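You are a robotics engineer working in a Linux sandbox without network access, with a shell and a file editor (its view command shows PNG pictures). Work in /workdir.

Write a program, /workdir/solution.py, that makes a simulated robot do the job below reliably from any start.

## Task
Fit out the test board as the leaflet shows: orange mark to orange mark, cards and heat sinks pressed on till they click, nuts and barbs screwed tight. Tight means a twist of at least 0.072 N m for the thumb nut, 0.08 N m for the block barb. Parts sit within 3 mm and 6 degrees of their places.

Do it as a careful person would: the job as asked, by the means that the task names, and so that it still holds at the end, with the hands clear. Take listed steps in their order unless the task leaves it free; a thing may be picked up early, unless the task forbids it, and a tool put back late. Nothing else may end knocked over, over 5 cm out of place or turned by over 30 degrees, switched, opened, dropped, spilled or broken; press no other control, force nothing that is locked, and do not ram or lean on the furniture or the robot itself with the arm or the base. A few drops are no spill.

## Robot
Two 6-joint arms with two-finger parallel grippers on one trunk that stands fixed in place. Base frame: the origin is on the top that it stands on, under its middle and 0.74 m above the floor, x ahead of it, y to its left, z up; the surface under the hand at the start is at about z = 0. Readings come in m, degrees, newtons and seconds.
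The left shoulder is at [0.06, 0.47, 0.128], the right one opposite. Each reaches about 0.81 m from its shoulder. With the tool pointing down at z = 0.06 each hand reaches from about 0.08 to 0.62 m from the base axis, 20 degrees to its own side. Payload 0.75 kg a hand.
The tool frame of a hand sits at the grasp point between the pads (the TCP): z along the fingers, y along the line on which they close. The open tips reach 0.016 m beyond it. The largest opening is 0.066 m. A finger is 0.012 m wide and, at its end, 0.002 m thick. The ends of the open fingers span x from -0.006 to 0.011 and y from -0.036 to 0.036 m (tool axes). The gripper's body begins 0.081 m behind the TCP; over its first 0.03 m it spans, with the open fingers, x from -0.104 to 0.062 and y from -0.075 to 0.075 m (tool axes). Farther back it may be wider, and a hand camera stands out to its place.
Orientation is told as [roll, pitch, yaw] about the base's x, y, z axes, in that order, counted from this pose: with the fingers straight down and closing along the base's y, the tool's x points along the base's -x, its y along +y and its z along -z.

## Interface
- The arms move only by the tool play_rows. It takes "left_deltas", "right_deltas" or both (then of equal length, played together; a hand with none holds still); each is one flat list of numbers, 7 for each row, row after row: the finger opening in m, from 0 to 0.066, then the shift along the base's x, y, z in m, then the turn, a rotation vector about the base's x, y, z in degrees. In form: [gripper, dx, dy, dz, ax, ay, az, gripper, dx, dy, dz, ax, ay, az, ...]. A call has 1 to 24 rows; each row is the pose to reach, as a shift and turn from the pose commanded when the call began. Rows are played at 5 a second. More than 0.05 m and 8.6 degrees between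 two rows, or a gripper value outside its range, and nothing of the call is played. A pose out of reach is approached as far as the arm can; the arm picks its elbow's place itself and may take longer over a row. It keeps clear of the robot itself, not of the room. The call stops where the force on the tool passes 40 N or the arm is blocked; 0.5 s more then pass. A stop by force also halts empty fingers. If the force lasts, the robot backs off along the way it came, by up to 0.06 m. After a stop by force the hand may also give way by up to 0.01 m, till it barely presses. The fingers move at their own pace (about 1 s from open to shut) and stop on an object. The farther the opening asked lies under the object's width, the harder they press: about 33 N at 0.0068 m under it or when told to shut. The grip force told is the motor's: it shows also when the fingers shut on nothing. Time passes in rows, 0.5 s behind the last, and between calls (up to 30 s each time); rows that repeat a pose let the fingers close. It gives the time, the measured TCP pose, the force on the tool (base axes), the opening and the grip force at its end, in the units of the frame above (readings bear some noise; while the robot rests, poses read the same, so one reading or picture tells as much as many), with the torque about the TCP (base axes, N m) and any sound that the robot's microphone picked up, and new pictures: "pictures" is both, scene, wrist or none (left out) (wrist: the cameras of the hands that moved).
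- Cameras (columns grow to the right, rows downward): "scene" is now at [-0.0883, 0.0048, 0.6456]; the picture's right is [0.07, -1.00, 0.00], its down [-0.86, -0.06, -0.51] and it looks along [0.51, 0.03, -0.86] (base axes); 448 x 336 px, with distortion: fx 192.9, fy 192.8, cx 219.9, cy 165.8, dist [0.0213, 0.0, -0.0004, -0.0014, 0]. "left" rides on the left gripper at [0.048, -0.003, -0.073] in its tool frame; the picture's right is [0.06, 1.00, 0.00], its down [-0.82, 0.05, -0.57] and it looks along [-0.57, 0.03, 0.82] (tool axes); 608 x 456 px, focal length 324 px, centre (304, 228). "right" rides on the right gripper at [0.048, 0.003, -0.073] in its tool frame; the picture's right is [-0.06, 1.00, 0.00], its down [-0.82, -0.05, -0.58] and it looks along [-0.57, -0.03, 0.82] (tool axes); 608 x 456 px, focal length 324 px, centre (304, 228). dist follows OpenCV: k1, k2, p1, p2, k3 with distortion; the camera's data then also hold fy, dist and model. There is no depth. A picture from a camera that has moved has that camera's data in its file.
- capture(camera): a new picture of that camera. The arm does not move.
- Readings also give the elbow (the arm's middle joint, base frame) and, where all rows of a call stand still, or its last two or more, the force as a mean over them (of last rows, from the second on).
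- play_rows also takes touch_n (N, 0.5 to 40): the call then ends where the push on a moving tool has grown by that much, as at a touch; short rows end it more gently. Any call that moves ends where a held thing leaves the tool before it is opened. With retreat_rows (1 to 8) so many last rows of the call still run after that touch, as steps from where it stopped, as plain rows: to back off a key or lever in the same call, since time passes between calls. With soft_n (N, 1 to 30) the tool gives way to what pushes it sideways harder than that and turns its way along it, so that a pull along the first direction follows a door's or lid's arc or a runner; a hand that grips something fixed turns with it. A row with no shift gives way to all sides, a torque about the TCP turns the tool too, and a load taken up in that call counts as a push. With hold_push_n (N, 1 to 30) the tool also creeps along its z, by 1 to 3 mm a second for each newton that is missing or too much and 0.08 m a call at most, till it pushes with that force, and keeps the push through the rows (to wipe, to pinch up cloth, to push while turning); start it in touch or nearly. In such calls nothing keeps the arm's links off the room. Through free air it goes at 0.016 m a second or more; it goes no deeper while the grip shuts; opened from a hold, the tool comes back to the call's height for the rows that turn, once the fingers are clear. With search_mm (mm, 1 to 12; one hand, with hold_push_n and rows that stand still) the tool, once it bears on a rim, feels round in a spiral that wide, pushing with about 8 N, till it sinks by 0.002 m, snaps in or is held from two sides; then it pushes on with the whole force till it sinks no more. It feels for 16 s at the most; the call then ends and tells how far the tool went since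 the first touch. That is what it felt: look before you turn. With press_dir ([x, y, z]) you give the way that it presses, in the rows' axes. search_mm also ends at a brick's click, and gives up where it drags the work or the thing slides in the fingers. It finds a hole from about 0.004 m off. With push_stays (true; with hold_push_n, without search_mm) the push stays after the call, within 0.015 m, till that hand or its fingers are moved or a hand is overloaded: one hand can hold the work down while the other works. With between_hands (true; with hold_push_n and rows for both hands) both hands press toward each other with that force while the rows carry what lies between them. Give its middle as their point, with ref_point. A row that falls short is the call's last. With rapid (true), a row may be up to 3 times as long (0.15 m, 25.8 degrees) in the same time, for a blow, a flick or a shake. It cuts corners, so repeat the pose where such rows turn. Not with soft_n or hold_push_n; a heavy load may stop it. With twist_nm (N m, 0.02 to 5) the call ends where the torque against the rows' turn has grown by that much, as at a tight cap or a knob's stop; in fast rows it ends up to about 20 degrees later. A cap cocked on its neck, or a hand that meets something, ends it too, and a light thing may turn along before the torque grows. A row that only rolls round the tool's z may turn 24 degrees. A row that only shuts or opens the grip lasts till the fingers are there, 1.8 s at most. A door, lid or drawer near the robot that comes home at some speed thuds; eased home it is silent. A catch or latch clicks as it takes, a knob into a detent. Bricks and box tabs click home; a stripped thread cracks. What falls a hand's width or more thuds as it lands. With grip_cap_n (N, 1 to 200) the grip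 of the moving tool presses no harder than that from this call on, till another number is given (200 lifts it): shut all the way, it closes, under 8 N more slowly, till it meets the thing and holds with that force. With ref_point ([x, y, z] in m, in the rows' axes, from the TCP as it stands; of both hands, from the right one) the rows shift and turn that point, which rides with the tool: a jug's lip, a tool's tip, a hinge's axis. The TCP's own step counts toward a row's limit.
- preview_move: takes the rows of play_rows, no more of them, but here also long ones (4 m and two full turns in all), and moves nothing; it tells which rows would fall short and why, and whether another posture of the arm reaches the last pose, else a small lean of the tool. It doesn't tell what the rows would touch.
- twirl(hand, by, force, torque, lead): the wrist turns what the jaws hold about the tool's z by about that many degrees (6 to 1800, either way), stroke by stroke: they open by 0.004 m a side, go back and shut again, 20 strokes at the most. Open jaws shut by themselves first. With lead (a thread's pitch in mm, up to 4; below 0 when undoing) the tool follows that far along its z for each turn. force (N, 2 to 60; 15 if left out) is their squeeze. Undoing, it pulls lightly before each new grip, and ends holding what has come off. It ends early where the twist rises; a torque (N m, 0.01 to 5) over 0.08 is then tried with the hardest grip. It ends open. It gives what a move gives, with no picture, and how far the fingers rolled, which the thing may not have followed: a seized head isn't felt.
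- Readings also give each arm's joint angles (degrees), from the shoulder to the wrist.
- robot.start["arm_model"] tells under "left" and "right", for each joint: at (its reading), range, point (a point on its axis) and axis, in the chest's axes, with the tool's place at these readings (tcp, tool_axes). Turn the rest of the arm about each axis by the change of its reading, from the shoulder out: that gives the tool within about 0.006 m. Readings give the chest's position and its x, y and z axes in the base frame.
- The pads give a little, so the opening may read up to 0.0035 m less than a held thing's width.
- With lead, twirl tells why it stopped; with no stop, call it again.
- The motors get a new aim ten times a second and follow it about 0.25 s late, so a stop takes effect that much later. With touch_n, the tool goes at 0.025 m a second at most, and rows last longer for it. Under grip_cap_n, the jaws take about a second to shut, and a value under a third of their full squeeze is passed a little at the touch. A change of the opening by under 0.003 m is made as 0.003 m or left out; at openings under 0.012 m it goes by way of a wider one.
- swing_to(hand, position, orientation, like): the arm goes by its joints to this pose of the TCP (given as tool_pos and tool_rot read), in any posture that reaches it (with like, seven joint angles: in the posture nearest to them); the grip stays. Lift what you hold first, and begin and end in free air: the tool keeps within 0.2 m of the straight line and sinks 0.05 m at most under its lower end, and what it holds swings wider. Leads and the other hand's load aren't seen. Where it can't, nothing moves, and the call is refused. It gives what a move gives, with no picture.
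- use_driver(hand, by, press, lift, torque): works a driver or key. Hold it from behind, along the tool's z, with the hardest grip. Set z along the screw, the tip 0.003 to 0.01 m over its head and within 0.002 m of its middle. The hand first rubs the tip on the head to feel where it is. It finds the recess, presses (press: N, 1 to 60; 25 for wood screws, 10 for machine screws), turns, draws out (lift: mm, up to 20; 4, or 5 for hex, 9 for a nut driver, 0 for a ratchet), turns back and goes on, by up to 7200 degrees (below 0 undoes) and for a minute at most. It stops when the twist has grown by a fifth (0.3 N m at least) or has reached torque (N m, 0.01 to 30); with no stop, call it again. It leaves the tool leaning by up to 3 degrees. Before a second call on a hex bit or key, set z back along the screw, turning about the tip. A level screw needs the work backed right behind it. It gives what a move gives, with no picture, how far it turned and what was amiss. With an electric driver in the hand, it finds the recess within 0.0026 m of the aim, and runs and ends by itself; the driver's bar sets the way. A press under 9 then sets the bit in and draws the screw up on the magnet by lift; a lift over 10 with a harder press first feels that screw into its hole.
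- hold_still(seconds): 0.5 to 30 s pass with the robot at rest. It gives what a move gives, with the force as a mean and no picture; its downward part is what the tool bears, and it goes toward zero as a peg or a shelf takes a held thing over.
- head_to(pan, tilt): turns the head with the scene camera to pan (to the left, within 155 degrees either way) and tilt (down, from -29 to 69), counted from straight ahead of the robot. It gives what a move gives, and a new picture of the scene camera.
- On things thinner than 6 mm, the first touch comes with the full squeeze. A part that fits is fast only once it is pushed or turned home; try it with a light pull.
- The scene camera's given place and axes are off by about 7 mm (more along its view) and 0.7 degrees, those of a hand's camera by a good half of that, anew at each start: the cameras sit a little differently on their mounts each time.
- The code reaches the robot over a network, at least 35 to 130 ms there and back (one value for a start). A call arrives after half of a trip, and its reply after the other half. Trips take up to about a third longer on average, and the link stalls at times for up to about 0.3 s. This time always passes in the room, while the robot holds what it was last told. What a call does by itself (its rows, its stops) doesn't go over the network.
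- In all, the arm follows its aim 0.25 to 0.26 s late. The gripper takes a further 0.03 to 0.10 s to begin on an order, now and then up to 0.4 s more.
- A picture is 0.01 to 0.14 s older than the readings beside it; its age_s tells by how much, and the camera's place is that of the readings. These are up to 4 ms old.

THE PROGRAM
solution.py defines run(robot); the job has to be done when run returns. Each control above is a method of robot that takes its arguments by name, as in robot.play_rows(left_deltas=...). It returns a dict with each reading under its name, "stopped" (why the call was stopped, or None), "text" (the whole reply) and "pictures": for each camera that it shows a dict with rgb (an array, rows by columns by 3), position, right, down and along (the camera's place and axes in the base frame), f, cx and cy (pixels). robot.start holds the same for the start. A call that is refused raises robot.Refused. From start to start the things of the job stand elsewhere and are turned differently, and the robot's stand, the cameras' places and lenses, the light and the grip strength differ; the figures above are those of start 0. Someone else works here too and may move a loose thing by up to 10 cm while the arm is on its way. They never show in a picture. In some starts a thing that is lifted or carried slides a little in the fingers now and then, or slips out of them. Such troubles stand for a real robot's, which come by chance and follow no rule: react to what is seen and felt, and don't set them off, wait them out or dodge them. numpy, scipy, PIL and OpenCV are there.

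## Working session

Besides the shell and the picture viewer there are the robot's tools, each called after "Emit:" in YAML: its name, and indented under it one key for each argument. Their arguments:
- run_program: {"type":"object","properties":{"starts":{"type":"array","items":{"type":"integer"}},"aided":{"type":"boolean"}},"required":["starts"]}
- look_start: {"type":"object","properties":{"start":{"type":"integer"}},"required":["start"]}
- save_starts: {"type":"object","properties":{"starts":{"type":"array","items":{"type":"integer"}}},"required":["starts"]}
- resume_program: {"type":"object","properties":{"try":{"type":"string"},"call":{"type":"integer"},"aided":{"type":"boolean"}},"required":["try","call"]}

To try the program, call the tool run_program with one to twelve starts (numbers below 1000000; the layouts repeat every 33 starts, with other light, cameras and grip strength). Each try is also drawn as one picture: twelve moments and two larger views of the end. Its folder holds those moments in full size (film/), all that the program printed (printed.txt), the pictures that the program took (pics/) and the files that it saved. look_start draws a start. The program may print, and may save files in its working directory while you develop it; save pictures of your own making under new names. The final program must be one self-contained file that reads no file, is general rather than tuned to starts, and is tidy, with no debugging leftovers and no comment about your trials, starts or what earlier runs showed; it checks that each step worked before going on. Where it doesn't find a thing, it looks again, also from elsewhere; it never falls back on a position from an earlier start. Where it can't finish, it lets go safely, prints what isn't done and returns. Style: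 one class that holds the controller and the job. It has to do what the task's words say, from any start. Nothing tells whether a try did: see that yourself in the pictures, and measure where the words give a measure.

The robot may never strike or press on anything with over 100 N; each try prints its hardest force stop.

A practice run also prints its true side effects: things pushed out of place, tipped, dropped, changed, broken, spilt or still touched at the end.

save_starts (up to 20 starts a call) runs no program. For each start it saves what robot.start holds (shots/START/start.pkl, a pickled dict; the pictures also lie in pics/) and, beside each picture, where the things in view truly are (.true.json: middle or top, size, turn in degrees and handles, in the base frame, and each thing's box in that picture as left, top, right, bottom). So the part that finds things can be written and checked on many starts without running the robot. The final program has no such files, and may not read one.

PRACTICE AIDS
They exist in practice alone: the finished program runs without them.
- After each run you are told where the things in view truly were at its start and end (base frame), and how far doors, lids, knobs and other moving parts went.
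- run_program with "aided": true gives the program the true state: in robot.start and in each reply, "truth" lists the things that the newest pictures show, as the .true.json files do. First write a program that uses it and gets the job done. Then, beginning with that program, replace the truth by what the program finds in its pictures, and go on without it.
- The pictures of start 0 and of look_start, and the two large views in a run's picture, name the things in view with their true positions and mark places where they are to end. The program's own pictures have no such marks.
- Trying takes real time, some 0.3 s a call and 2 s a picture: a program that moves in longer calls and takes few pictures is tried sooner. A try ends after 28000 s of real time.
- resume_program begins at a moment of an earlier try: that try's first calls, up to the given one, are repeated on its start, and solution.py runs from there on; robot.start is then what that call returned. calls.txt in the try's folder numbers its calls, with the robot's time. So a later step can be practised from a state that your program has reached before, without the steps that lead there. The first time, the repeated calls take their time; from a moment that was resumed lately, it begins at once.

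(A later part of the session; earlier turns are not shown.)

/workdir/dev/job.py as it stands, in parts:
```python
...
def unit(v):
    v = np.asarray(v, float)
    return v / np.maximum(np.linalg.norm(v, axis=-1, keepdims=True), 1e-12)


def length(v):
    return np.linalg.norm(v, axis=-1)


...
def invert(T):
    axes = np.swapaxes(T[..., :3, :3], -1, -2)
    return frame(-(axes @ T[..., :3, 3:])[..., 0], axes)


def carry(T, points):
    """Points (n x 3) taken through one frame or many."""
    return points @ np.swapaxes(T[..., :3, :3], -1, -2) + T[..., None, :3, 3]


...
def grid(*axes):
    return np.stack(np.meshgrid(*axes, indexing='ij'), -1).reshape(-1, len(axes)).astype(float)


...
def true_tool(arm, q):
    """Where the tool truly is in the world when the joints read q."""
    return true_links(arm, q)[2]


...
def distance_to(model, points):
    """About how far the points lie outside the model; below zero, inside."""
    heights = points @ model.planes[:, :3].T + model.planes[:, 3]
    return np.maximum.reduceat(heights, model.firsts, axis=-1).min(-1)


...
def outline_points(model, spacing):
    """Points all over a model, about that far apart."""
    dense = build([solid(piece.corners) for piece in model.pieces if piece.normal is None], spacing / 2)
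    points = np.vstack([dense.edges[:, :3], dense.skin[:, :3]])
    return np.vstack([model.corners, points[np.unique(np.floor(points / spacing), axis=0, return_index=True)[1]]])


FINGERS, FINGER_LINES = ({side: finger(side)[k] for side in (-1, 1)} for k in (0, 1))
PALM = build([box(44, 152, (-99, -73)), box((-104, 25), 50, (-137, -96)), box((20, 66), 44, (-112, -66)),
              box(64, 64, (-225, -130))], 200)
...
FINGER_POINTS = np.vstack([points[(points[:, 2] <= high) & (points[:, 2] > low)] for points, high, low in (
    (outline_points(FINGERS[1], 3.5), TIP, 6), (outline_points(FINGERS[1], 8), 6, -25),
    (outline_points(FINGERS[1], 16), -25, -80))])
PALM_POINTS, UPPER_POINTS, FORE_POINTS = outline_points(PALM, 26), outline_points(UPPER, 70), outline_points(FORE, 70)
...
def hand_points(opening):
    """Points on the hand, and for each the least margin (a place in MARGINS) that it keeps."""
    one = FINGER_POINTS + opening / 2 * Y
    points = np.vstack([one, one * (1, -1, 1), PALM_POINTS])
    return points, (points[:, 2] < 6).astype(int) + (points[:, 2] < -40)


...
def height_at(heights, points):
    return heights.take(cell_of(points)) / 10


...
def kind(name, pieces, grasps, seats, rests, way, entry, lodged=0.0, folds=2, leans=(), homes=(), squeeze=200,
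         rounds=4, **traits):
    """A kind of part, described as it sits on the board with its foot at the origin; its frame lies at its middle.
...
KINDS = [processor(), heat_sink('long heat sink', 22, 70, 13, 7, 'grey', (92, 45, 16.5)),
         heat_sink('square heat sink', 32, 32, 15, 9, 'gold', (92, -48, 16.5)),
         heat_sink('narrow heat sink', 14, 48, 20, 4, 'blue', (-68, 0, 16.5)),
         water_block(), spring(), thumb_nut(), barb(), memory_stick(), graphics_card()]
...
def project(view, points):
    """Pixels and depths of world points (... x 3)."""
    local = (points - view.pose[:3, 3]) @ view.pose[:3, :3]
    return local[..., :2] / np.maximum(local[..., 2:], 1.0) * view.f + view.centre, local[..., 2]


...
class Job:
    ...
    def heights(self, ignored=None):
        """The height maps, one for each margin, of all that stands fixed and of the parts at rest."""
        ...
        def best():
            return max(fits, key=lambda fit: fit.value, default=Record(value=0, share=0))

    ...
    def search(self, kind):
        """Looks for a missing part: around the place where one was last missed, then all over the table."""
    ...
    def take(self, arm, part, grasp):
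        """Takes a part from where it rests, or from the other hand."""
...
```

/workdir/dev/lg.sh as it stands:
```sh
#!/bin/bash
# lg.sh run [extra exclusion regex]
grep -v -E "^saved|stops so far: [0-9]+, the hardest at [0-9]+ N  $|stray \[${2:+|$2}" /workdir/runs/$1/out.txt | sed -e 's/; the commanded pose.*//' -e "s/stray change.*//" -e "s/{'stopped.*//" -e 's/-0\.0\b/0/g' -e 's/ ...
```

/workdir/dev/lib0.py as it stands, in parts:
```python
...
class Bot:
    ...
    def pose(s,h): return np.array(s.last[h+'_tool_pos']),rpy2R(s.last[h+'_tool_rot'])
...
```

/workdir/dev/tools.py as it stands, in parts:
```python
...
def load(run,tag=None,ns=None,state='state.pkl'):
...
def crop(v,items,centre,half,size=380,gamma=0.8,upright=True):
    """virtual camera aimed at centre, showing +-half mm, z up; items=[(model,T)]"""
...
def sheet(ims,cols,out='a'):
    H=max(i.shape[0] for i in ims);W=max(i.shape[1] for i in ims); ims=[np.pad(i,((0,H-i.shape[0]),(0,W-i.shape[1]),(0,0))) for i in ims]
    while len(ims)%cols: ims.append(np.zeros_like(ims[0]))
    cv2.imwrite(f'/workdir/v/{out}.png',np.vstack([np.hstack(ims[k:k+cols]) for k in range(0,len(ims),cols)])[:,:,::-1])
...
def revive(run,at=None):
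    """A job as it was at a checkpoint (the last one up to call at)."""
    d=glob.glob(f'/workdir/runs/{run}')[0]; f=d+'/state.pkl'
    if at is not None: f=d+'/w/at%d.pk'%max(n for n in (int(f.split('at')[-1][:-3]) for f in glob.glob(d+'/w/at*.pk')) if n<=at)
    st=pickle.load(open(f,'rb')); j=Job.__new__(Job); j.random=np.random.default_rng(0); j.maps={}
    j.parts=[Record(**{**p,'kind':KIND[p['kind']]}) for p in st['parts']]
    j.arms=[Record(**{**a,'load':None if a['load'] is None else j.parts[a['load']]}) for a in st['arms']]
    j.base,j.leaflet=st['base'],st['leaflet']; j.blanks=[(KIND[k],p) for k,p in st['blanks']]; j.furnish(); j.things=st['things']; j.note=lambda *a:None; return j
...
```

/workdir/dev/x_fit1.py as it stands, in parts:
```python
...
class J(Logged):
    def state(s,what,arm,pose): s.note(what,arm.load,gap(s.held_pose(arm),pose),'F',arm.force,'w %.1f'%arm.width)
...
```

View /workdir/v/a.png

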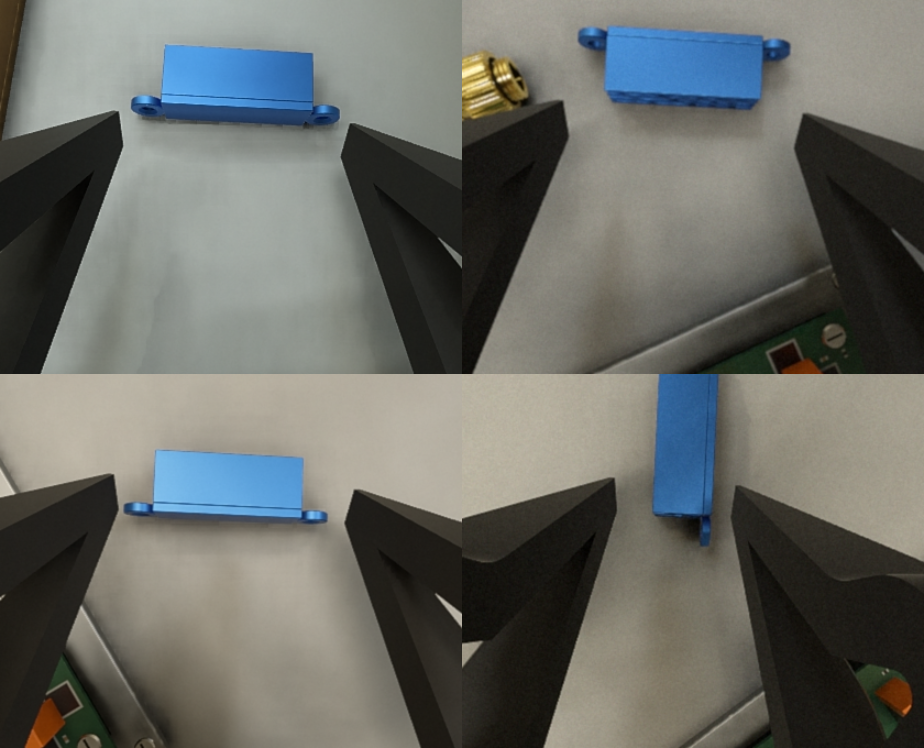

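```bash
cd /workdir/dev; cat > /tmp/s.py <<'E'
from tools import *
import re
R=[]
for d in sorted(glob.glob('/workdir/runs/02[78]_*')):
    st=pickle.load(open(d+'/state.pkl','rb')); arms={a['name']:Record(**a) for a in st['arms']}; M={m[0]:m for m in st['moves']}
    for line in open(d+'/out.txt'):
        if ' take ' in line: take=line.strip(); w=float(re.search(r' w ([\d.]+)',line).group(1))
        m=re.match(r'\s*(\d+) arrived (.*)',line)
        if m:
            mv=M[int(m.group(1))]; a=arms[mv[1]]; P=hand_points(min(w+11,66))[0]
            z=[carry(true_tool(a,q),P)[:,2].min() for q in (mv[4][-1],mv[5])]
            if z[0]<3.2: R.append((z[0],z[1],os.path.basename(d),m.group(1),mv[7][:3],m.group(2),take[5:70]))
for r in sorted(R,key=lambda r:r[0]): print('%.1f %.1f'%r[:2],*r[2:])
E
./py /tmp/s.py | cut -c1-190
```

```text
0.8 1.4 027_start6 301 [-0.8  2.5  0.1] [-0.4 -1.7 -0.6 | -0.0 -0.0 -0.0]   narrow heat sink left 41 lean 38 w 48 fits False
0.8 0.2 028_start38 174 [ 0.7 -3.3  3. ] [-0.6 0.4 0.6 | 0.0 -0.2 0.0]   long heat sink right 2 lean 30 w 22 fits True
0.8 5.5 028_start35 334 [0.6 0.5 9.8] [-3.8 5.4 -4.8 | 1.3 1.2 -0.4]   narrow heat sink left IMPROVISED skew 0 span 22 lean 35 w 20 fits
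0.8 1.3 027_start20 542 [-3.   0.3  2.8] [0.6 -1.2 -0.5 | -0.1 -0.2 0.0]   narrow heat sink left 36 lean 45 w 48 fits False
0.8 0.9 028_start38 270 [-2.1  0.3 -0.8] [0.7 0.1 -0.0 | -0.0 -0.2 0.1]   square heat sink left 9 lean 30 w 32 fits True
0.9 1.3 028_start62 227 [-0.2  0.5  0. ] [-0.9 -0.8 -0.4 | 0.2 -0.3 -0.1]   narrow heat sink left 36 lean 45 w 48 fits False
0.9 0.4 028_start41 339 [-0.8  2.2 -0.1] [0.8 0.7 0.5 | -0.1 0.0 0.3]   narrow heat sink left 50 lean 30 w 20 fits False
0.9 0.8 028_start35 347 [-0.1  0.   0.9] [0.1 -1.2 0.1 | -0.1 -0.0 -0.2]   narrow heat sink left IMPROVISED skew 0 span 22 lean 21 w 20 fits
0.9 1.0 028_start36 353 [-1.2  1.3 -0.1] [0.2 -0.3 -0.1 | -0.1 0.1 0.3]   narrow heat sink left IMPROVISED skew 0 span 22 lean 30 w 20 fits
0.9 0.5 027_start6 200 [0.2 0.9 1.8] [0.7 -0.4 0.5 | -0.1 -0.0 -0.1]   long heat sink left 0 lean 1 w 22 fits True
0.9 1.4 028_start38 331 [ 0.2  1.4 -1.7] [0.0 -0.7 -0.5 | -0.1 -0.1 0.1]   narrow heat sink left 41 lean 38 w 48 fits False
1.0 1.4 028_start46 1398 [ 0.9 -1.6  1.2] [0.4 1.1 -0.6 | 0.2 0.3 0.2]   graphics card left 52 lean 18 w 50 fits False
1.0 2.3 028_start36 488 [ 5.6 -5.1 -0.4] [-5.8 3.3 -1.8 | 1.2 0.2 -0.2]   narrow heat sink left 41 lean 39 w 48 fits False
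1.0 2.1 028_start36 501 [ 5.  -5.6  2.9] [-5.2 3.6 -1.6 | 1.1 0.5 -0.4]   narrow heat sink left 41 lean 38 w 48 fits False
1.0 0.7 028_start46 243 [ 0.  -0.5  0.4] [0.3 -0.4 0.3 | -0.1 -0.0 0.1]   narrow heat sink left IMPROVISED skew 1 span 22 lean 18 w 20 fits
1.0 1.4 028_start53 289 [ 1.4 -0.2 -1.5] [-2.0 0.6 -0.4 | 0.0 0.1 0.1]   narrow heat sink left 37 lean 45 w 48 fits False
1.0 2.9 028_start36 475 [ 3.8 -7.7  2.7] [-4.9 3.6 -2.3 | 1.0 0.4 -0.2]   narrow heat sink left 41 lean 38 w 48 fits False
1.0 3.0 028_start36 514 [ 2.9 -3.4  5. ] [-3.7 2.6 -2.2 | 0.6 0.2 -0.2]   narrow heat sink left IMPROVISED skew 0 span 50 lean 36 w 48 fits
1.0 1.6 027_start14 431 [0.5 0.7 0.9] [-0.2 -1.1 -0.6 | 0.1 0.0 -0.1]   narrow heat sink left 36 lean 45 w 48 fits False
1.1 1.1 028_start48 236 [6.1 0.9 3. ] [-1.3 -1.5 -0.1 | -0.1 0.2 -0.2]   narrow heat sink left 37 lean 45 w 48 fits False
1.1 1.4 027_start20 473 [ 2.5 -0.8  1.8] [-1.5 0.4 -0.3 | 0.0 -0.0 0.2]   narrow heat sink left 37 lean 45 w 48 fits False
1.1 1.2 027_start20 518 [3.6 0.6 2.4] [-2.0 0.1 -0.2 | 0.0 0.2 0.2]   narrow heat sink left 38 lean 45 w 48 fits False
1.1 2.5 028_start36 397 [ 3.8 -4.5 -0.2] [-5.1 3.1 -1.7 | 1.0 0.3 -0.3]   narrow heat sink left 41 lean 38 w 48 fits False
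1.1 3.3 028_start36 436 [ 3.5 -4.7  3.7] [-4.6 3.1 -2.5 | 0.8 0.4 -0.2]   narrow heat sink left 41 lean 38 w 48 fits False
1.1 1.5 028_start53 190 [ 0.4 -0.5 -1.1] [-0.2 1.1 -0.4 | 0.0 0.0 -0.1]   long heat sink left IMPROVISED skew 7 span 26 lean 30 w 22 fits F
1.1 4.0 028_start36 423 [ 2.5 -1.3  4. ] [-4.6 3.2 -3.3 | 0.9 0.5 -0.3]   narrow heat sink left 41 lean 38 w 48 fits False
1.1 1.3 028_start47 284 [-1.6 -0.1  0. ] [0.3 -0.3 -0.2 | 0.1 0.0 -0.0]   narrow heat sink left 36 lean 45 w 48 fits False
1.1 3.0 028_start36 410 [ 5.5 -7.9  3.5] [-4.6 4.0 -2.3 | 1.0 0.4 -0.2]   narrow heat sink left 41 lean 38 w 48 fits False
1.1 6.8 027_start11 294 [ 3.4 -4.8 17.4] [-8.8 10.5 -6.5 | 2.7 1.8 -0.8]   narrow heat sink left 37 lean 45 w 48 fits False
1.2 2.1 028_start36 462 [ 4.7 -3.7  1.4] [-5.6 2.8 -1.7 | 1.3 0.1 -0.0]   narrow heat sink left 34 lean 38 w 48 fits False
1.2 3.5 028_start36 449 [ 4.3 -5.8  3.2] [-4.8 3.5 -2.9 | 1.1 0.4 -0.2]   narrow heat sink left 41 lean 38 w 48 fits False
1.2 1.4 027_start2 317 [-0.7  0.  -0.9] [0.1 0.2 -0.3 | 0.0 0.1 0.1]   narrow heat sink left 30 lean 51 w 48 fits False
1.2 1.0 027_start5 310 [-0.1  1.1 -0.4] [0.6 0.5 0.2 | -0.1 -0.1 0.5]   square heat sink left 2 lean 30 w 32 fits True
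1.2 1.2 028_start46 265 [-0.8  0.  -0.8] [0.1 -0.0 -0.0 | 0.1 0.1 0.1]   narrow heat sink left IMPROVISED skew 0 span 22 lean 27 w 20 fits
1.2 6.1 027_start11 307 [ 2.7 -4.1 16.3] [-7.6 9.7 -5.6 | 2.4 1.8 -0.9]   narrow heat sink left 37 lean 45 w 48 fits False
1.2 1.5 028_start36 375 [-0.5  0.5 -0.5] [0.2 0.6 -0.4 | 0.3 0.2 0.1]   narrow heat sink left IMPROVISED skew 1 span 22 lean 27 w 20 fits
1.2 1.3 028_start46 344 [ 2.2  1.1 -1.7] [-0.6 0.6 -0.2 | 0.1 0.2 0.1]   narrow heat sink left 39 lean 45 w 48 fits False
1.2 1.2 027_start2 295 [ 0.4 -1.5 -1.1] [-0.3 0.2 0.0 | 0.1 0.0 -0.0]   narrow heat sink left 57 lean 30 w 20 fits False
1.2 1.8 027_start14 303 [-2.3  0.5 -0.7] [1.1 -0.8 -0.5 | 0.1 -0.0 -0.2]   narrow heat sink left 27 lean 32 w 48 fits False
1.2 1.5 028_start35 370 [0.1 0.5 0. ] [0.1 0.7 -0.4 | -0.1 0.1 0.2]   narrow heat sink left 34 lean 38 w 48 fits False
1.3 7.8 028_start46 287 [ 7.   0.7 20.6] [-6.4 -0.0 -7.1 | 0.6 1.1 -0.3]   narrow heat sink left 38 lean 45 w 48 fits False
1.3 1.5 027_start14 409 [-0.6  2.8  2.9] [-0.2 -0.7 -0.3 | -0.1 0.1 -0.5]   narrow heat sink left 37 lean 44 w 48 fits False
1.3 2.0 028_start41 363 [-0.2  0.2 -0.3] [0.2 0.9 -0.7 | 0.3 -0.1 0.1]   narrow heat sink left 37 lean 45 w 48 fits False
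1.3 1.5 027_start6 351 [-0.5  0.9 -1.3] [-0.2 -0.5 -0.1 | 0.0 -0.2 0.0]   narrow heat sink left 41 lean 37 w 48 fits False
1.3 1.8 027_start11 320 [-0.5  1.6 -0.4] [1.1 -0.8 -0.5 | -0.3 -0.2 0.1]   narrow heat sink left 41 lean 38 w 48 fits False
1.3 1.6 027_start6 446 [ 0.2 -0.4  0.1] [-0.5 -0.2 -0.3 | 0.0 0.0 -0.2]   narrow heat sink left 37 lean 45 w 48 fits False
1.3 1.6 028_start46 322 [-1.2 -0.5 -1.2] [0.5 0.7 -0.2 | -0.0 -0.2 -0.2]   narrow heat sink left IMPROVISED skew 0 span 22 lean 31 w 20 fits
1.3 2.4 028_start35 263 [ 8.4  5.1 13. ] [-1.6 0.7 -1.0 | 0.2 -0.1 -0.4]   square heat sink left IMPROVISED skew 19 span 40 lean 44 w 32 fit
1.3 3.2 027_start23 972 [-5.4 -5.  -1.2] [-0.1 -0.3 -1.9 | 0.0 0.0 -0.1]   thumb nut right 145 lean 15 w 17.6 fits False
1.4 1.1 027_start6 424 [2.1 0.6 0.6] [-0.4 -0.1 0.3 | -0.1 -0.1 -0.0]   narrow heat sink left 41 lean 38 w 48 fits False
1.4 1.5 028_start36 230 [ 0.2 -0.5  0. ] [-0.0 -0.6 -0.1 | -0.1 -0.1 0.1]   long heat sink left IMPROVISED skew 8 span 24 lean 24 w 22 fits F
1.5 1.6 028_start56 372 [ 0.  -0.8 -0.1] [0.5 0.5 -0.1 | 0.4 -0.1 0.2]   narrow heat sink left 44 lean 30 w 48 fits False
1.6 1.7 028_start38 354 [0.8 0.4 0.5] [0.3 1.5 -0.1 | 0.2 0.1 -0.0]   narrow heat sink left 6 lean 15 w 14 fits True
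1.6 2.9 028_start62 1074 [-0.6  0.7  1.3] [-0.8 0.4 -1.3 | 0.3 -0.0 -0.5]   block barb left IMPROVISED skew 18 span 22 lean 53 w 19.6 fits Fa
1.6 1.7 028_start62 480 [ 5.6 -9.9  2.3] [-0.4 -0.3 -0.1 | 0.2 0.0 -0.2]   mounting spring left 336 lean 45 w 12 fits False
1.6 1.2 027_start6 379 [ 4.7  0.6 -0.7] [0.0 -0.7 0.4 | -0.0 0.1 -0.1]   narrow heat sink left 41 lean 38 w 48 fits False
1.7 1.4 028_start38 222 [-1.6 -0.7  1.2] [-0.4 0.4 0.2 | 0.2 -0.4 -0.3]   long heat sink right 7 lean 15 w 22 fits True
1.8 2.5 028_start53 252 [-1.   0.1 -0.4] [0.1 -0.2 -0.7 | -0.1 0.0 -0.2]   square heat sink left 5 lean 15 w 32 fits True
1.8 1.7 028_start38 1044 [ 0.5  1.8 -0.7] [-0.1 0.6 0.2 | 0.1 -0.0 -0.1]   block barb right 37 lean 15 w 19.6 fits False
1.8 1.3 028_start47 221 [ 1.  -0.1 -1.5] [0.3 0.7 0.6 | 0.2 -0.1 0.2]   square heat sink left 5 lean 15 w 32 fits True
1.8 2.3 028_start36 313 [-0.5 -0.2 -0.2] [-0.7 0.6 -0.6 | 0.3 0.3 0.2]   square heat sink left 6 lean 15 w 32 fits True
1.9 1.9 028_start62 147 [-0.6  0.2 -1.1] [1.4 0.6 -0.1 | 0.1 -0.1 0.1]   long heat sink left 4 lean 15 w 22 fits True
1.9 1.6 027_start20 432 [ 1.1 -1.1 -0.9] [-0.3 0.4 0.2 | 0.0 -0.1 -0.0]   square heat sink left 6 lean 15 w 32 fits True
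1.9 1.0 027_start6 401 [-4.  -0.7 -0.9] [0.3 -0.8 0.8 | 0.1 -0.0 -0.2]   narrow heat sink left 41 lean 37 w 48 fits False
1.9 1.1 027_start6 329 [9.1 0.1 0.5] [-0.4 -0.2 0.9 | 0.2 0.1 -0.1]   narrow heat sink left 35 lean 36 w 48 fits False
1.9 2.1 027_start14 236 [ 0.3  0.  -0.7] [0.3 -0.5 -0.3 | -0.2 -0.2 0.3]   square heat sink left 5 lean 15 w 32 fits True
1.9 1.7 027_start20 496 [-0.3 -0.3 -0.6] [0.3 -0.3 0.3 | 0.1 -0.2 -0.0]   narrow heat sink left 32 lean 6 w 48 fits False
1.9 1.9 027_start5 1127 [-0.4 -0.1  0.1] [0.4 0.5 -0.1 | -0.1 -0.2 -0.3]   block barb right 133 lean 15 w 19.6 fits False
1.9 2.6 028_start56 1067 [-1.9 -3.5 -0.7] [0.4 -0.1 -0.7 | 0.1 -0.0 -0.1]   thumb nut right IMPROVISED skew 1 span 18 lean 36 w 16.0 fits Fal
1.9 0.0 028_start35 1077 [ 0.8 -0.8 -0.2] [0.2 0.6 2.0 | 0.3 -0.3 0.1]   block barb right 37 lean 15 w 19.6 fits False
1.9 1.0 027_start6 261 [ 1.2 -0.4 -1.4] [0.1 0.3 1.0 | 0.1 -0.1 0.1]   square heat sink left 5 lean 15 w 32 fits True
2.0 1.8 028_start48 196 [ 0.5 -2.1 -1.5] [0.7 -1.0 0.1 | -0.2 -0.1 0.1]   square heat sink left 7 lean 15 w 32 fits True
2.0 2.6 028_start46 206 [1.3 0.  0.5] [0.2 -0.2 -0.6 | 0.1 0.0 0.1]   square heat sink left 5 lean 15 w 32 fits True
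2.0 1.9 028_start56 394 [ 1.4  1.  -1.1] [0.1 -0.4 -0.0 | -0.2 0.1 0.0]   narrow heat sink left 4 lean 15 w 14 fits True
2.1 1.9 028_start46 300 [-1.7  1.1  0. ] [0.3 0.4 0.2 | -0.1 -0.1 0.1]   narrow heat sink left IMPROVISED skew 0 span 22 lean 15 w 20 fits
2.2 2.4 027_start11 253 [-0.7 -0.2 -0.9] [-0.5 0.0 -0.2 | -0.1 0.1 0.1]   square heat sink left 5 lean 15 w 32 fits True
2.2 1.7 028_start53 120 [-2.4  1.5  1.1] [0.8 -0.2 0.5 | -0.1 -0.2 -0.2]   graphics card left IMPROVISED skew 7 span 54 lean 25 w 50.0 fits 
2.4 2.5 028_start47 1039 [ 0.5  0.2 -0.3] [-0.7 -0.4 -0.0 | -0.0 0.0 -0.0]   block barb right IMPROVISED skew 2 span 20 lean 40 w 19.6 fits Fa
2.5 2.2 028_start53 137 [-0.7  0.  -0.6] [0.2 0.4 0.3 | -0.1 0.2 -0.0]   graphics card left IMPROVISED skew 2 span 52 lean 29 w 50.0 fits 
2.6 2.0 028_start35 198 [ 0.2 -1.2 -0.8] [0.7 -0.5 0.7 | -0.2 -0.2 0.1]   long heat sink left 1 lean 0 w 22 fits True
2.6 1.5 027_start8 157 [-2.6 -0.4 -0.8] [1.2 0.8 1.1 | 0.2 -0.1 0.3]   long heat sink left 0 lean 1 w 22 fits True
2.7 5.0 028_start56 1089 [ 1.8 -3.8 -0.3] [0.2 0.6 -2.3 | -0.0 0.1 0.0]   thumb nut left 408 lean 52 w 17.6 fits False
2.7 3.6 028_start62 456 [-1.9 -3.3  0.2] [0.1 -0.5 -0.9 | -0.1 0.1 -0.2]   mounting spring right 36 lean 0 w 12 fits False
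2.7 1.8 028_start35 291 [ 1.6 -0.3 -0.9] [0.2 1.2 0.9 | 0.1 -0.1 0.2]   square heat sink left 0 lean 0 w 32 fits True
2.8 2.2 028_start38 309 [-0.5  1.  -1.4] [0.1 -0.4 0.6 | 0.0 0.0 0.2]   narrow heat sink left IMPROVISED skew 3 span 22 lean 40 w 20 fits
2.8 2.0 027_start2 632 [ 0.4 -1.  -2.3] [0.8 1.1 0.8 | 0.1 -0.0 0.1]   thumb nut right 17 lean 0 w 17.6 fits True
2.8 2.0 027_start11 213 [ 0.3 -0.8 -0.1] [-0.2 -0.4 0.7 | -0.1 -0.2 -0.2]   long heat sink left 1 lean 1 w 22 fits True
2.8 3.9 028_start47 555 [-2.9 -3.  -0.9] [1.5 -0.1 -1.1 | 0.0 -0.1 -0.0]   thumb nut right 20 lean 0 w 17.6 fits True
2.8 1.4 028_start53 312 [ 0.2 -0.6 -0.4] [0.3 -0.5 1.4 | -0.1 -0.1 0.0]   narrow heat sink left 0 lean 1 w 14 fits True
2.9 2.6 028_start62 970 [ 0.6  0.9 -0.5] [-0.8 -0.3 0.3 | 0.1 -0.0 0.2]   block barb right IMPROVISED skew 0 span 20 lean 34 w 19.6 fits Fa
2.9 1.7 027_start5 774 [ 0.4  0.1 -0.7] [0.5 -0.0 1.2 | -0.0 -0.1 0.2]   thumb nut right 35 lean 1 w 17.6 fits True
2.9 2.6 028_start38 757 [ 0.7  0.7 -0.4] [0.8 1.2 0.3 | 0.0 -0.0 0.1]   thumb nut right 13 lean 0 w 17.6 fits True
2.9 3.3 027_start23 607 [-1.5  0.9 -0.6] [0.7 0.2 -0.4 | -0.0 -0.1 -0.1]   thumb nut left 33 lean 1 w 17.6 fits True
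2.9 2.4 028_start48 157 [ 0.8 -0.4 -0.5] [1.0 -0.6 0.5 | 0.0 -0.2 0.1]   long heat sink left 0 lean 0 w 22 fits True
2.9 2.6 028_start56 193 [ 0.6  0.6 -1.2] [0.4 -0.6 0.3 | 0.1 -0.2 0.1]   long heat sink left 1 lean 0 w 22 fits True
2.9 3.8 027_start14 1059 [-0.9  0.2 -0.4] [-0.0 0.6 -1.0 | 0.2 0.1 0.1]   thumb nut left 34 lean 0 w 17.6 fits True
2.9 2.5 028_start56 857 [-1.   0.7 -0.9] [0.6 0.2 0.4 | 0.1 -0.2 0.1]   thumb nut left 12 lean 0 w 17.6 fits True
2.9 3.3 028_start46 366 [ 1.1 -0.2 -1. ] [0.1 0.2 -0.4 | -0.1 -0.1 0.0]   narrow heat sink left 0 lean 0 w 14 fits True
2.9 2.5 028_start56 232 [ 0.5 -0.7 -1.1] [-0.0 -0.0 0.5 | -0.0 0.2 -0.1]   square heat sink left 1 lean 0 w 32 fits True
2.9 2.2 028_start62 890 [ 0.9  0.5 -1.7] [0.4 -0.0 0.8 | 0.1 -0.1 -0.0]   thumb nut left 35 lean 0 w 17.6 fits True
2.9 3.5 027_start23 241 [-0.1  0.  -1.6] [-0.6 -0.5 -0.5 | -0.2 0.1 -0.1]   square heat sink left 1 lean 1 w 32 fits True
3.0 2.5 028_start56 754 [ 1.5 -0.4 -0.7] [0.8 -0.1 0.5 | -0.2 -0.2 -0.0]   thumb nut left 33 lean 0 w 17.6 fits True
3.0 3.1 027_start14 197 [-1.2  0.4 -0.9] [-0.6 -0.2 -0.2 | 0.1 0.1 0.0]   long heat sink left 0 lean 1 w 22 fits True
3.0 3.7 028_start53 553 [ 0.7 -0.3 -0.2] [-0.1 -0.6 -0.7 | -0.2 0.2 0.1]   thumb nut right 31 lean 0 w 17.6 fits True
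3.0 2.6 027_start23 872 [1.4 0.5 0. ] [-0.3 1.4 0.3 | -0.1 -0.1 0.2]   thumb nut left 14 lean 0 w 17.6 fits True
3.0 3.3 027_start23 693 [-2.5  1.4 -1. ] [0.7 -1.1 -0.3 | -0.1 -0.1 0.3]   thumb nut left 32 lean 0 w 17.6 fits True
3.0 2.4 028_start35 392 [-0.7  0.9 -1. ] [0.3 -0.3 0.6 | -0.1 -0.1 -0.1]   narrow heat sink left 1 lean 0 w 14 fits True
3.0 2.8 027_start6 744 [ 0.6 -0.2  1. ] [0.9 1.9 0.2 | 0.1 -0.1 -0.2]   thumb nut right 14 lean 0 w 17.6 fits True
3.0 3.3 028_start56 675 [-2.8  3.7 -1.1] [-0.2 -0.4 -0.4 | -0.1 0.1 0.0]   thumb nut left 33 lean 0 w 17.6 fits True
3.0 3.4 028_start56 1112 [ 0.5  0.7 -1. ] [-0.1 -0.2 -0.4 | -0.0 0.0 0.1]   thumb nut left 15 lean 0 w 17.6 fits True
3.0 2.9 028_start36 253 [ 2.9 -0.6 -1.2] [-0.1 -0.6 0.0 | -0.2 -0.2 0.1]   long heat sink left 0 lean 0 w 22 fits True
3.0 3.1 027_start2 679 [-1.4  0.1  0.4] [0.6 0.0 -0.2 | 0.0 0.0 -0.2]   thumb nut left 13 lean 0 w 17.6 fits True
3.0 2.7 028_start35 752 [-2.   0.1 -1.2] [0.3 0.5 0.3 | 0.1 -0.1 0.0]   thumb nut left 13 lean 0 w 17.6 fits True
3.0 2.7 028_start36 544 [ 2.9 -1.9  0.2] [-0.5 0.2 0.3 | -0.1 -0.3 0.2]   narrow heat sink left 1 lean 0 w 14 fits True
3.0 3.6 027_start2 941 [ 0.3 -0.6 -0.9] [0.1 0.3 -0.7 | -0.0 0.0 -0.2]   thumb nut left 33 lean 0 w 17.6 fits True
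3.0 2.9 027_start20 569 [ 2.4 -0.5 -0.3] [-0.9 -0.2 0.1 | 0.0 -0.0 0.1]   narrow heat sink left 0 lean 0 w 14 fits True
3.0 5.1 027_start14 803 [-1.7 -2.6 -1. ] [-1.5 0.0 -2.1 | 0.0 0.0 0.3]   thumb nut right 20 lean 0 w 17.6 fits True
3.0 2.7 027_start23 753 [-1.6 -0.1  0.5] [1.2 -0.3 0.2 | 0.1 -0.2 0.0]   thumb nut left 33 lean 0 w 17.6 fits True
3.0 2.4 028_start38 867 [ 0.3 -0.1  0.3] [1.6 0.9 0.6 | -0.1 -0.2 0.0]   thumb nut right 18 lean 0 w 17.6 fits True
3.0 2.9 028_start53 777 [ 0.8 -1.  -0.3] [0.6 1.4 0.1 | -0.0 -0.1 -0.1]   thumb nut right 21 lean 0 w 17.6 fits True
3.0 3.2 028_start35 994 [-0.1 -0.2 -0.6] [-0.7 0.8 -0.2 | -0.1 -0.1 0.1]   thumb nut left 33 lean 0 w 17.6 fits True
3.0 3.5 028_start35 856 [-0.5  0.7 -0.3] [-0.5 -0.8 -0.5 | -0.1 -0.1 0.1]   thumb nut left 30 lean 0 w 17.6 fits True
3.0 5.1 028_start38 568 [-3.   3.2 -0.5] [0.3 0.9 -2.1 | -0.0 0.0 -0.2]   thumb nut left 12 lean 0 w 17.6 fits True
3.0 2.9 027_start2 785 [ 1.3 -0.5 -0.9] [0.4 -0.6 0.1 | 0.1 -0.0 0.1]   thumb nut left 33 lean 0 w 17.6 fits True
3.0 4.0 028_start62 783 [-3.5  1.  -0.6] [1.6 0.1 -1.0 | 0.0 -0.0 0.1]   thumb nut left 16 lean 0 w 17.6 fits True
3.0 2.0 028_start41 968 [-2.7  0.1 -1.2] [1.5 0.5 1.0 | -0.1 -0.2 -0.2]   thumb nut left 30 lean 0 w 17.6 fits True
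3.0 2.6 028_start47 864 [ 6.4 -1.6 -0.1] [-0.1 -0.3 0.4 | 0.0 0.1 0.0]   thumb nut left 13 lean 0 w 17.6 fits True
3.0 3.3 028_start47 749 [ 2.9  2.  -0.7] [-0.7 0.6 -0.3 | -0.1 0.2 -0.3]   thumb nut right 20 lean 0 w 17.6 fits True
3.0 3.4 028_start46 782 [-5.  -2.7 -1. ] [0.5 0.5 -0.5 | 0.2 -0.1 0.2]   thumb nut right 12 lean 0 w 17.6 fits True
3.0 3.5 028_start48 260 [ 0.2  0.4 -0.7] [0.9 -0.9 -0.5 | -0.2 -0.1 -0.2]   narrow heat sink left 1 lean 0 w 14 fits True
3.0 3.1 028_start53 213 [-1.   2.5 -0.9] [0.3 -1.2 -0.1 | -0.1 -0.0 0.2]   long heat sink left 0 lean 0 w 22 fits True
3.0 4.4 027_start8 243 [-2.4  0.7  0.2] [-0.2 0.2 -1.5 | 0.2 0.1 0.1]   square heat sink left 1 lean 0 w 32 fits True
3.0 2.1 027_start2 544 [ 0.   0.6 -0.3] [0.6 -0.5 0.9 | -0.1 -0.1 0.0]   thumb nut left 17 lean 1 w 17.6 fits True
3.0 2.7 027_start5 968 [ 2.9  1.5 -0.1] [-0.1 -1.0 0.3 | -0.1 0.0 0.1]   thumb nut right 34 lean 0 w 17.6 fits True
3.0 2.7 028_start46 692 [ 0.6  0.2 -1.4] [0.1 -0.5 0.3 | -0.0 -0.2 0.2]   thumb nut right 32 lean 0 w 17.6 fits True
3.0 1.9 027_start23 1064 [ 4.6 -6.8 -0.5] [0.1 -0.4 1.1 | 0.0 0.0 -0.1]   thumb nut left 33 lean 0 w 17.6 fits True
3.0 3.1 027_start5 859 [-2.9  2.7  0.4] [0.2 0.4 -0.0 | 0.0 -0.1 0.2]   thumb nut left 12 lean 0 w 17.6 fits True
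3.0 2.7 028_start41 749 [ 1.7 -0.6  0.1] [-0.2 0.2 0.3 | -0.0 -0.0 -0.1]   thumb nut left 30 lean 0 w 17.6 fits True
3.0 3.1 027_start23 200 [ 1.2  0.7 -0.1] [1.8 0.1 -0.0 | -0.0 0.1 0.1]   long heat sink left 0 lean 0 w 22 fits True
3.1 2.6 028_start62 255 [-1.1 -0.7 -0.5] [0.3 0.1 0.5 | -0.0 0.0 -0.2]   narrow heat sink left 0 lean 0 w 14 fits True
3.1 3.2 028_start47 181 [-1.   0.2 -0.4] [-0.3 0.0 -0.1 | 0.1 -0.0 0.2]   long heat sink left 0 lean 0 w 22 fits True
3.1 2.8 028_start41 859 [ 0.7  0.4 -0.4] [0.8 -0.8 0.3 | -0.0 -0.1 -0.2]   thumb nut left 27 lean 0 w 17.6 fits True
3.1 3.0 028_start46 901 [ 0.4 -0.3 -0.5] [0.1 -0.4 0.1 | -0.0 -0.1 -0.1]   thumb nut left 35 lean 0 w 17.6 fits True
3.1 2.7 027_start2 340 [-4.3  0.8 -1.2] [1.6 -0.5 0.4 | -0.1 0.1 -0.1]   narrow heat sink left 1 lean 0 w 14 fits True
3.1 1.7 028_start41 195 [-1.5 -0.5 -2.1] [1.0 0.5 1.4 | 0.1 -0.3 -0.1]   long heat sink left 0 lean 0 w 22 fits True
3.1 3.1 028_start47 306 [-4.8  1.2 -1.9] [0.7 -0.7 0.0 | 0.0 -0.2 -0.1]   narrow heat sink left 0 lean 0 w 14 fits True
3.1 2.9 028_start41 386 [-0.8  0.7 -0.4] [1.0 0.1 0.2 | -0.1 -0.1 0.1]   narrow heat sink left 1 lean 0 w 14 fits True
3.1 2.7 028_start41 283 [ 1.5 -0.2  0.3] [1.0 -0.5 0.3 | 0.0 -0.1 0.1]   square heat sink left 1 lean 0 w 32 fits True
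3.1 4.8 028_start46 139 [-3.3  2.4 -0.6] [0.3 0.1 -1.7 | -0.0 -0.0 0.1]   long heat sink left 0 lean 0 w 22 fits True
3.2 3.0 028_start62 189 [ 0.9 -0.4  0.2] [0.6 0.2 0.2 | 0.1 -0.0 -0.2]   square heat sink left 0 lean 0 w 32 fits True
3.2 3.5 027_start2 158 [-0.8 -0.8 -0.6] [0.4 -0.3 -0.3 | 0.1 -0.1 0.1]   long heat sink left 0 lean 0 w 22 fits True
3.2 4.4 027_start14 460 [-2.   0.9 -0.9] [0.1 0.9 -1.2 | -0.0 0.1 -0.1]   narrow heat sink left 0 lean 0 w 14 fits True
3.2 3.4 027_start23 998 [-2.5 -3.3 -0.8] [0.4 0.1 -0.2 | -0.0 0.0 -0.2]   thumb nut right 228 lean 38 w 17.6 fits False
```

```bash
cd /workdir/dev; cat > /tmp/s.py <<'E'
from tools import *
import re
R=[]
for d in sorted(glob.glob('/workdir/runs/02[678]_*')):
    st=pickle.load(open(d+'/state.pkl','rb')); arms={a['name']:Record(**a) for a in st['arms']}; M={m[0]:m for m in st['moves']}; j=None
    for line in open(d+'/out.txt'):
        if ' take ' in line: take=line.strip()
        m=re.match(r'\s*(\d+) (arrived|put) (.*)',line)
        if m and int(m.group(1)) in M:
            mv=M[int(m.group(1))]; a=arms[mv[1]]; T=true_tool(a,mv[5])
            if T[2,2]<-0.93: continue
            try: j=revive(os.path.basename(d),int(m.group(1)))
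            except Exception: continue
            H=j.fixed
            P=grid(np.linspace(-104,-40,9),np.linspace(-25,25,9),[-96]); W=carry(T,P); c=W[:,2]-height_at(H,W); i=c.argmin()
            if c[i]<32: R.append((c[i],W[i].round(),P[i][:2].round(),os.path.basename(d),m.group(1),m.group(2),mv[7][:3],m.group(3)[:18]))
for r in sorted(R,key=lambda r:r[0])[:45]: print('%.1f'%r[0],*r[1:])
E
./py /tmp/s.py | cut -c1-190
```

```text
-8.9 [-43.  39.  45.] [-88.  -6.] 028_start36 514 arrived [ 2.9 -3.4  5. ] [-3.7 2.6 -2.2 | 0
7.8 [ -31. -103.   29.] [-104.    0.] 028_start47 953 arrived [ 1.8  3.5 -1.1] [-1.2 -1.0 -0.2 | 
7.9 [ 51. 331.   8.] [-104.  -25.] 027_start20 473 arrived [ 2.5 -0.8  1.8] [-1.5 0.4 -0.3 | 0
8.2 [ 72. 551.   8.] [-104.   25.] 028_start56 380 put [-0.8 -0.5  4.4] [-0.2 -0.2 -1.8 | 
8.4 [332. 431.   8.] [-104.  -25.] 028_start41 363 arrived [-0.2  0.2 -0.3] [0.2 0.9 -0.7 | 0.
8.4 [ 69. 428.   8.] [-104.   25.] 027_start20 518 arrived [3.6 0.6 2.4] [-2.0 0.1 -0.2 | 0
8.7 [ -14. -386.    9.] [-104.   25.] 027_start23 1020 arrived [-1.1 -1.5 -1. ] [-0.4 0.2 0.4 | 0.
8.7 [ 50. 393.   9.] [-104.  -25.] 028_start48 236 arrived [6.1 0.9 3. ] [-1.3 -1.5 -0.1 | 
8.9 [143. 517.   9.] [-104.   25.] 027_start6 446 arrived [ 0.2 -0.4  0.1] [-0.5 -0.2 -0.3 | 
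9.0 [ -31. -100.   31.] [-104.   -6.] 027_start14 1147 arrived [-1.4 -2.7 -0.4] [0.7 0.7 -0.8 | 0.
9.2 [ 52. 331.   9.] [-104.  -25.] 028_start53 289 arrived [ 1.4 -0.2 -1.5] [-2.0 0.6 -0.4 | 0
9.3 [ -79. -179.   13.] [-104.  -25.] 027_start2 1192 put [-1.6 -4.8  3.5] [0.3 1.5 0.5 | 0.3
10.0 [ -54. -221.   24.] [-104.   19.] 028_start47 1039 arrived [ 0.5  0.2 -0.3] [-0.7 -0.4 -0.0 | 
10.7 [ 198. -414.   11.] [-104.  -25.] 028_start46 995 put [-1.1 -1.1  4.4] [-0.1 0.7 -0.5 | 0
11.1 [-98. 544.  11.] [-104.   25.] 027_start14 409 arrived [-0.6  2.8  2.9] [-0.2 -0.7 -0.3 | 
11.1 [-104.  166.   11.] [-104.   25.] 027_start2 1097 arrived [-0.6  0.2 -0.6] [-0.1 0.5 -0.6 | 0
11.7 [-41.  38.  39.] [-88.  -6.] 028_start36 488 arrived [ 5.6 -5.1 -0.4] [-5.8 3.3 -1.8 | 1
11.9 [ 222. -432.   12.] [-104.  -25.] 026_start7 79 put [ 1.  -1.4  9.5] [0.2 0.3 0.1 | 0.5
11.9 [ 257. -468.   12.] [-104.  -25.] 027_start14 1288 put [ 1.7 -1.4  7.9] [0.6 0.1 0.1 | 0.5
12.0 [164. 428.  12.] [-104.  -25.] 028_start62 1254 arrived [ 2.6  0.9 -0.4] [-1.1 -0.2 -0.6 | 
12.0 [ 269. -411.   12.] [-104.  -25.] 028_start53 1075 arrived [ 4.   0.5 -0.7] [-0.4 -0.2 -0.5 | 
12.2 [ 237. -450.   12.] [-104.   25.] 027_start5 1158 put [-4.1 -0.5  3.2] [1.3 0.8 -0.4 | 0.
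12.3 [-41.  38.  39.] [-88.  -6.] 028_start36 501 arrived [ 5.  -5.6  2.9] [-5.2 3.6 -1.6 | 1
12.3 [-78.  45.  27.] [-104.   19.] 028_start35 370 arrived [0.1 0.5 0. ] [0.1 0.7 -0.4 | -0
12.6 [ 138. -214.   13.] [-104.  -25.] 026_start1 78 put [-1.4  1.5  6.7] [1.2 0.9 1.5 | -0.
12.8 [-13. 120.  28.] [-104.  -25.] 027_start6 351 arrived [-0.5  0.9 -1.3] [-0.2 -0.5 -0.1 | 
13.1 [-41.  38.  40.] [-88.  -6.] 028_start36 462 arrived [ 4.7 -3.7  1.4] [-5.6 2.8 -1.7 | 1
13.2 [142. 473.  13.] [-104.  -25.] 027_start20 555 put [ 0.5  2.  10.9] [1.1 0.6 0.1 | 0.0
13.2 [176. 477.  13.] [-104.   25.] 028_start46 352 put [ 3.7 -0.5  8.4] [0.3 -0.5 -0.3 | 0
13.3 [-41.  38.  40.] [-88.  -6.] 028_start36 397 arrived [ 3.8 -4.5 -0.2] [-5.1 3.1 -1.7 | 1
13.4 [296. 460.  13.] [-104.  -25.] 028_start47 292 put [-5.5  0.1  1.5] [1.3 -0.8 -0.2 | -
13.8 [-42.  38.  41.] [-88.  -6.] 028_start36 436 arrived [ 3.5 -4.7  3.7] [-4.6 3.1 -2.5 | 0
13.8 [194. 194.  14.] [-104.  -25.] 027_start5 1405 arrived [ 2.9 -1.7 -1.4] [-0.6 -0.4 1.6 | -
14.0 [-42.  37.  41.] [-88.  -6.] 028_start36 410 arrived [ 5.5 -7.9  3.5] [-4.6 4.0 -2.3 | 1
14.2 [ 334. -419.   14.] [-104.   25.] 028_start62 1000 put [-5.4 -1.8  4.3] [1.3 0.8 1.2 | 0.5
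14.3 [-16.  60.  29.] [-104.   25.] 028_start36 475 arrived [ 3.8 -7.7  2.7] [-4.9 3.6 -2.3 | 1
14.6 [146. 376.  15.] [-104.   25.] 027_start14 445 put [-5.3  2.1  4.6] [2.3 -0.9 0.4 | 0.
14.6 [-42.  37.  41.] [-88.  -6.] 028_start36 449 arrived [ 4.3 -5.8  3.2] [-4.8 3.5 -2.9 | 1
14.8 [-42.  38.  42.] [-88.  -6.] 028_start36 423 arrived [ 2.5 -1.3  4. ] [-4.6 3.2 -3.3 | 0
15.2 [194. 213.  15.] [-104.   25.] 027_start5 1339 arrived [ 2.9 -1.1 -1.1] [-0.0 -0.7 0.6 | -
15.5 [299. 396.  16.] [-104.  -25.] 028_start62 241 put [-2.7  1.3  7.2] [0.6 -0.6 0.2 | -0
15.7 [370. 280.  16.] [-104.  -25.] 028_start62 489 put [ 0.7 -0.5  7.6] [-0.3 -0.1 0.2 | 0
15.8 [195. 258.  16.] [-104.  -25.] 028_start38 1264 arrived [ 4.1 -2.6 -1.1] [-0.4 0.4 0.5 | -0
16.8 [-77. 132.  22.] [-104.   19.] 027_start11 307 arrived [ 2.7 -4.1 16.3] [-7.6 9.7 -5.6 | 2
16.8 [123. 134.  22.] [-104.   25.] 028_start35 1236 put [-2.2  0.4  4.8] [0.2 -0.9 0.4 | -0
```

```bash
cd /workdir/dev; cat > /tmp/s.py <<'E'
from tools import *
print(len(FINGER_POINTS),len(PALM_POINTS),len(outline_points(PALM,18)),len(FORE_POINTS),len(UPPER_POINTS))
PD=outline_points(PALM,4); FD=outline_points(FINGERS[1],1.2); FD=FD[FD[:,2]>-40]
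for run,n,op in (('028_start35',334,33),('027_start11',294,59),('027_start11',307,59),('028_start41',326,61),('028_start46',287,59),('028_start35',263,51),('028_start36',397,59)):
    st=pickle.load(open(f'/workdir/runs/{run}/state.pkl','rb')); j=revive(run,n); mv=[m for m in st['moves'] if m[0]==n][0]; a=[a for a in j.arms if a.name==mv[1]][0]
    V,_=load(run,ns=range(n-4,n)); parts=[Record(kind=KIND[k],pose=T,seat=s) for k,T,s in V[-1].parts]; j.parts=parts
    T=true_tool(a,mv[5]); part=min(parts,key=lambda p:length(p.pose[:3,3]-T[:3,3])); H=j.heights(part)[0]
    W=carry(T,PD); c=W[:,2]-height_at(H,W); i=c.argmin()
    F=np.vstack([FD+op/2*Y,(FD+op/2*Y)*(1,-1,1)]); d=distance_to(part.kind.model,carry(invert(part.pose)@T,F)); k=d.argmin(); Wf=carry(T,F); cf=Wf[:,2]-height_at(H,Wf)
    print(run,n,'palm %.1f'%c[i],W[i].round(),PD[i].round(),'finger-part %.1f'%d[k],F[k].round(),carry(invert(part.pose)@T,F[k:k+1])[0].round(),'finger-ground %.1f'%cf.min(),Wf[cf.argmin()].round(),mv[7].round(2))
E
./py /tmp/s.py | cut -c1-250
```

```text
96 147 263 40 36
028_start35 334 palm 16.7 [-45. -38.  71.] [-104.    2. -129.] finger-part 4.5 [ 8. 16. 16.] [  4.   0. -14.] finger-ground 4.8 [-163.   79.    6.] [ 0.6   0.5   9.8  -1.14 -1.38  0.11]
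027_start11 294 palm 11.7 [-82. 119.  27.] [-104.    6. -102.] finger-part 4.1 [ 8. 30. 16.] [  6. -28.  10.] finger-ground 5.9 [-176.  245.    7.] [ 3.4  -4.8  17.4  -2.2  -2.38  0.15]
027_start11 307 palm 10.9 [-83. 120.  27.] [-104.    6. -102.] finger-part 3.9 [ 8. 30. 16.] [  5. -28.   8.] finger-ground 5.3 [-177.  246.    6.] [ 2.7  -4.1  16.3  -2.05 -2.24  0.08]
028_start41 326 palm -1.1 [-72. 185.  39.] [-104.   -2.  -96.] finger-part -0.2 [-2. 30. 16.] [ -7. -23.   7.] finger-ground 13.0 [-179.   75.   14.] [ 0.1   9.4  25.8   3.17 -2.    0.34]
028_start46 287 palm 16.4 [117. 406.  17.] [-104.   25.  -96.] finger-part 4.9 [  1. -30.   6.] [-10. -29.  15.] finger-ground 6.7 [-34. 409.   8.] [ 7.    0.7  20.6  -0.13  0.15  0.02]
028_start35 263 palm 22.2 [-226.  166.   23.] [ 66.  22. -66.] finger-part 3.0 [10. 26. 10.] [ -7. -26.  -2.] finger-ground 1.1 [-316.  127.    2.] [ 8.4   5.1  13.   -0.13 -0.2   0.13]
028_start36 397 palm -14.0 [-42.  39.  40.] [-87.  -6. -96.] finger-part 4.8 [-2. 30. 16.] [ -5. -29.  10.] finger-ground 1.9 [-147.  132.    3.] [ 3.8  -4.5  -0.2   0.01 -0.04 -0.14]
```

```bash
cd /workdir/dev; ./lg.sh 028_start46 'spiral|press|other' | sed -n '/===== narrow/,/===== water/p' | grep -E "examined|take|stand-off|closed" | cut -c1-170; cat > /tmp/s.py <<'E'
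from tools import *
V,st=load('028_start46',ns=range(276,286)); k=KINDS[3]
T=[T for n,T,s in V[-1].parts if n==k.name][0]
ims=[crop(v,[(k.model,T)],T[:3,3],50,300) for v in V[-3:]]
V,st=load('028_start46',ns=range(120,400)); best=[]
for v in V:
    B=v.cover[2][1]; p=carry(B,np.array([[-60,0,-120.]]))
    px,d=project(v,p); r=unit(v.pose[:3,3]-p[0])
    if d[0]>100 and 60<px[0,0]<550 and 60<px[0,1]<330: best.append((abs(r@B[:3,1])-length(v.pose[:3,3]-p[0])/1500,v,B,p[0]))
for s,v,B,p in sorted(best,key=lambda b:-b[0])[:3]: ims.append(crop(v,[(PALM,B)],p,130,300))
sheet(ims,3)
E
./py /tmp/s.py
```

```text
 238 examined 0.53 [0 0 0.6 | 0 0 0] 24.40 left narrow heat sink at [ 0.1 397.9 7. ] up [-1. 0. -0.01] true [ 0. 398. 7.] yaw -81.0 tilt 90 1.07
 take narrow heat sink left IMPROVISED skew 1 span 22 lean 18 w 20 fits False
 241 stand-off [0.3 -0.3 -1.0 | 0.5 0.4 0.1] 0.71 
 245 closed -1.20 33.10 
 260 examined 0.54 [0 0 -0.1 | 0 0 0] 24.35 left narrow heat sink at [-220. 270.4 7. ] up [ 1. 0. -0.] true [-220. 271. 7.] yaw -3.0 tilt 90 1.06
 take narrow heat sink left IMPROVISED skew 0 span 22 lean 27 w 20 fits False
 263 stand-off [-0.2 -0.5 -0.7 | -0.7 0.9 0.1] 0.61 
 267 closed -1.20 33.20 
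 282 examined 0.55 [0 0 -0.6 | 0 0 0] 5.17 left narrow heat sink at [-43.5 376.8 7. ] up [-1. -0. -0.] true [-43. 377. 7.] yaw -89.0 tilt 90 1.08
 take narrow heat sink left 38 lean 45 w 48 fits False
 285 stand-off [0.3 0.7 0.2 | 0.1 -1.1 -0.1] 0.32 
 295 examined 0.46 [0 0 0.6 | 0 0 0] 28.57 left narrow heat sink at [-46.9 376.9 7. ] up [ 1. 0. -0.] true [-47. 377. 7.] yaw -88.0 tilt 90 0.92
 take narrow heat sink left IMPROVISED skew 0 span 22 lean 15 w 20 fits False
 298 stand-off [0.2 -0.1 -0.6 | -0.5 0.2 -0.2] 0.68 
 302 closed -1.20 33.10 
 317 examined 0.56 [0 0 0.4 | 0 0 0] 12.39 left narrow heat sink at [246.6 294.7 7. ] up [ 1. -0. -0.] true [247. 295. 7.] yaw -42.0 tilt 90 1.12
 take narrow heat sink left IMPROVISED skew 0 span 22 lean 31 w 20 fits False
 320 stand-off [0 -0.1 -0.5 | -0.1 0.1 0.1] 0.81 
 324 closed -1.20 32.70 
 339 examined 0.61 [0 0 0 | 0 0 0] 5.36 left narrow heat sink at [ 47.1 382. 7. ] up [-1. -0. 0.] true [ 47. 382. 7.] yaw 145.0 tilt 90 1.16
 take narrow heat sink left 39 lean 45 w 48 fits False
 342 stand-off [0.1 0 0.2 | -0.2 0.1 0.1] 0.77 
 346 closed -1.10 33.10 
 361 examined 0.76 [0 0 -0.5 | 0 0 0] 0.20 left narrow heat sink at [ 36.9 411.1 10. ] up [-0. 0. 1.] true [ 37. 411. 10.] yaw -74.0 tilt 0 1.30
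 take narrow heat sink left 0 lean 0 w 14 fits True
 364 stand-off [0.1 0 0.6 | -0.8 -0.4 -0.1] 0.68 
 368 closed -1.10 32.40 
```

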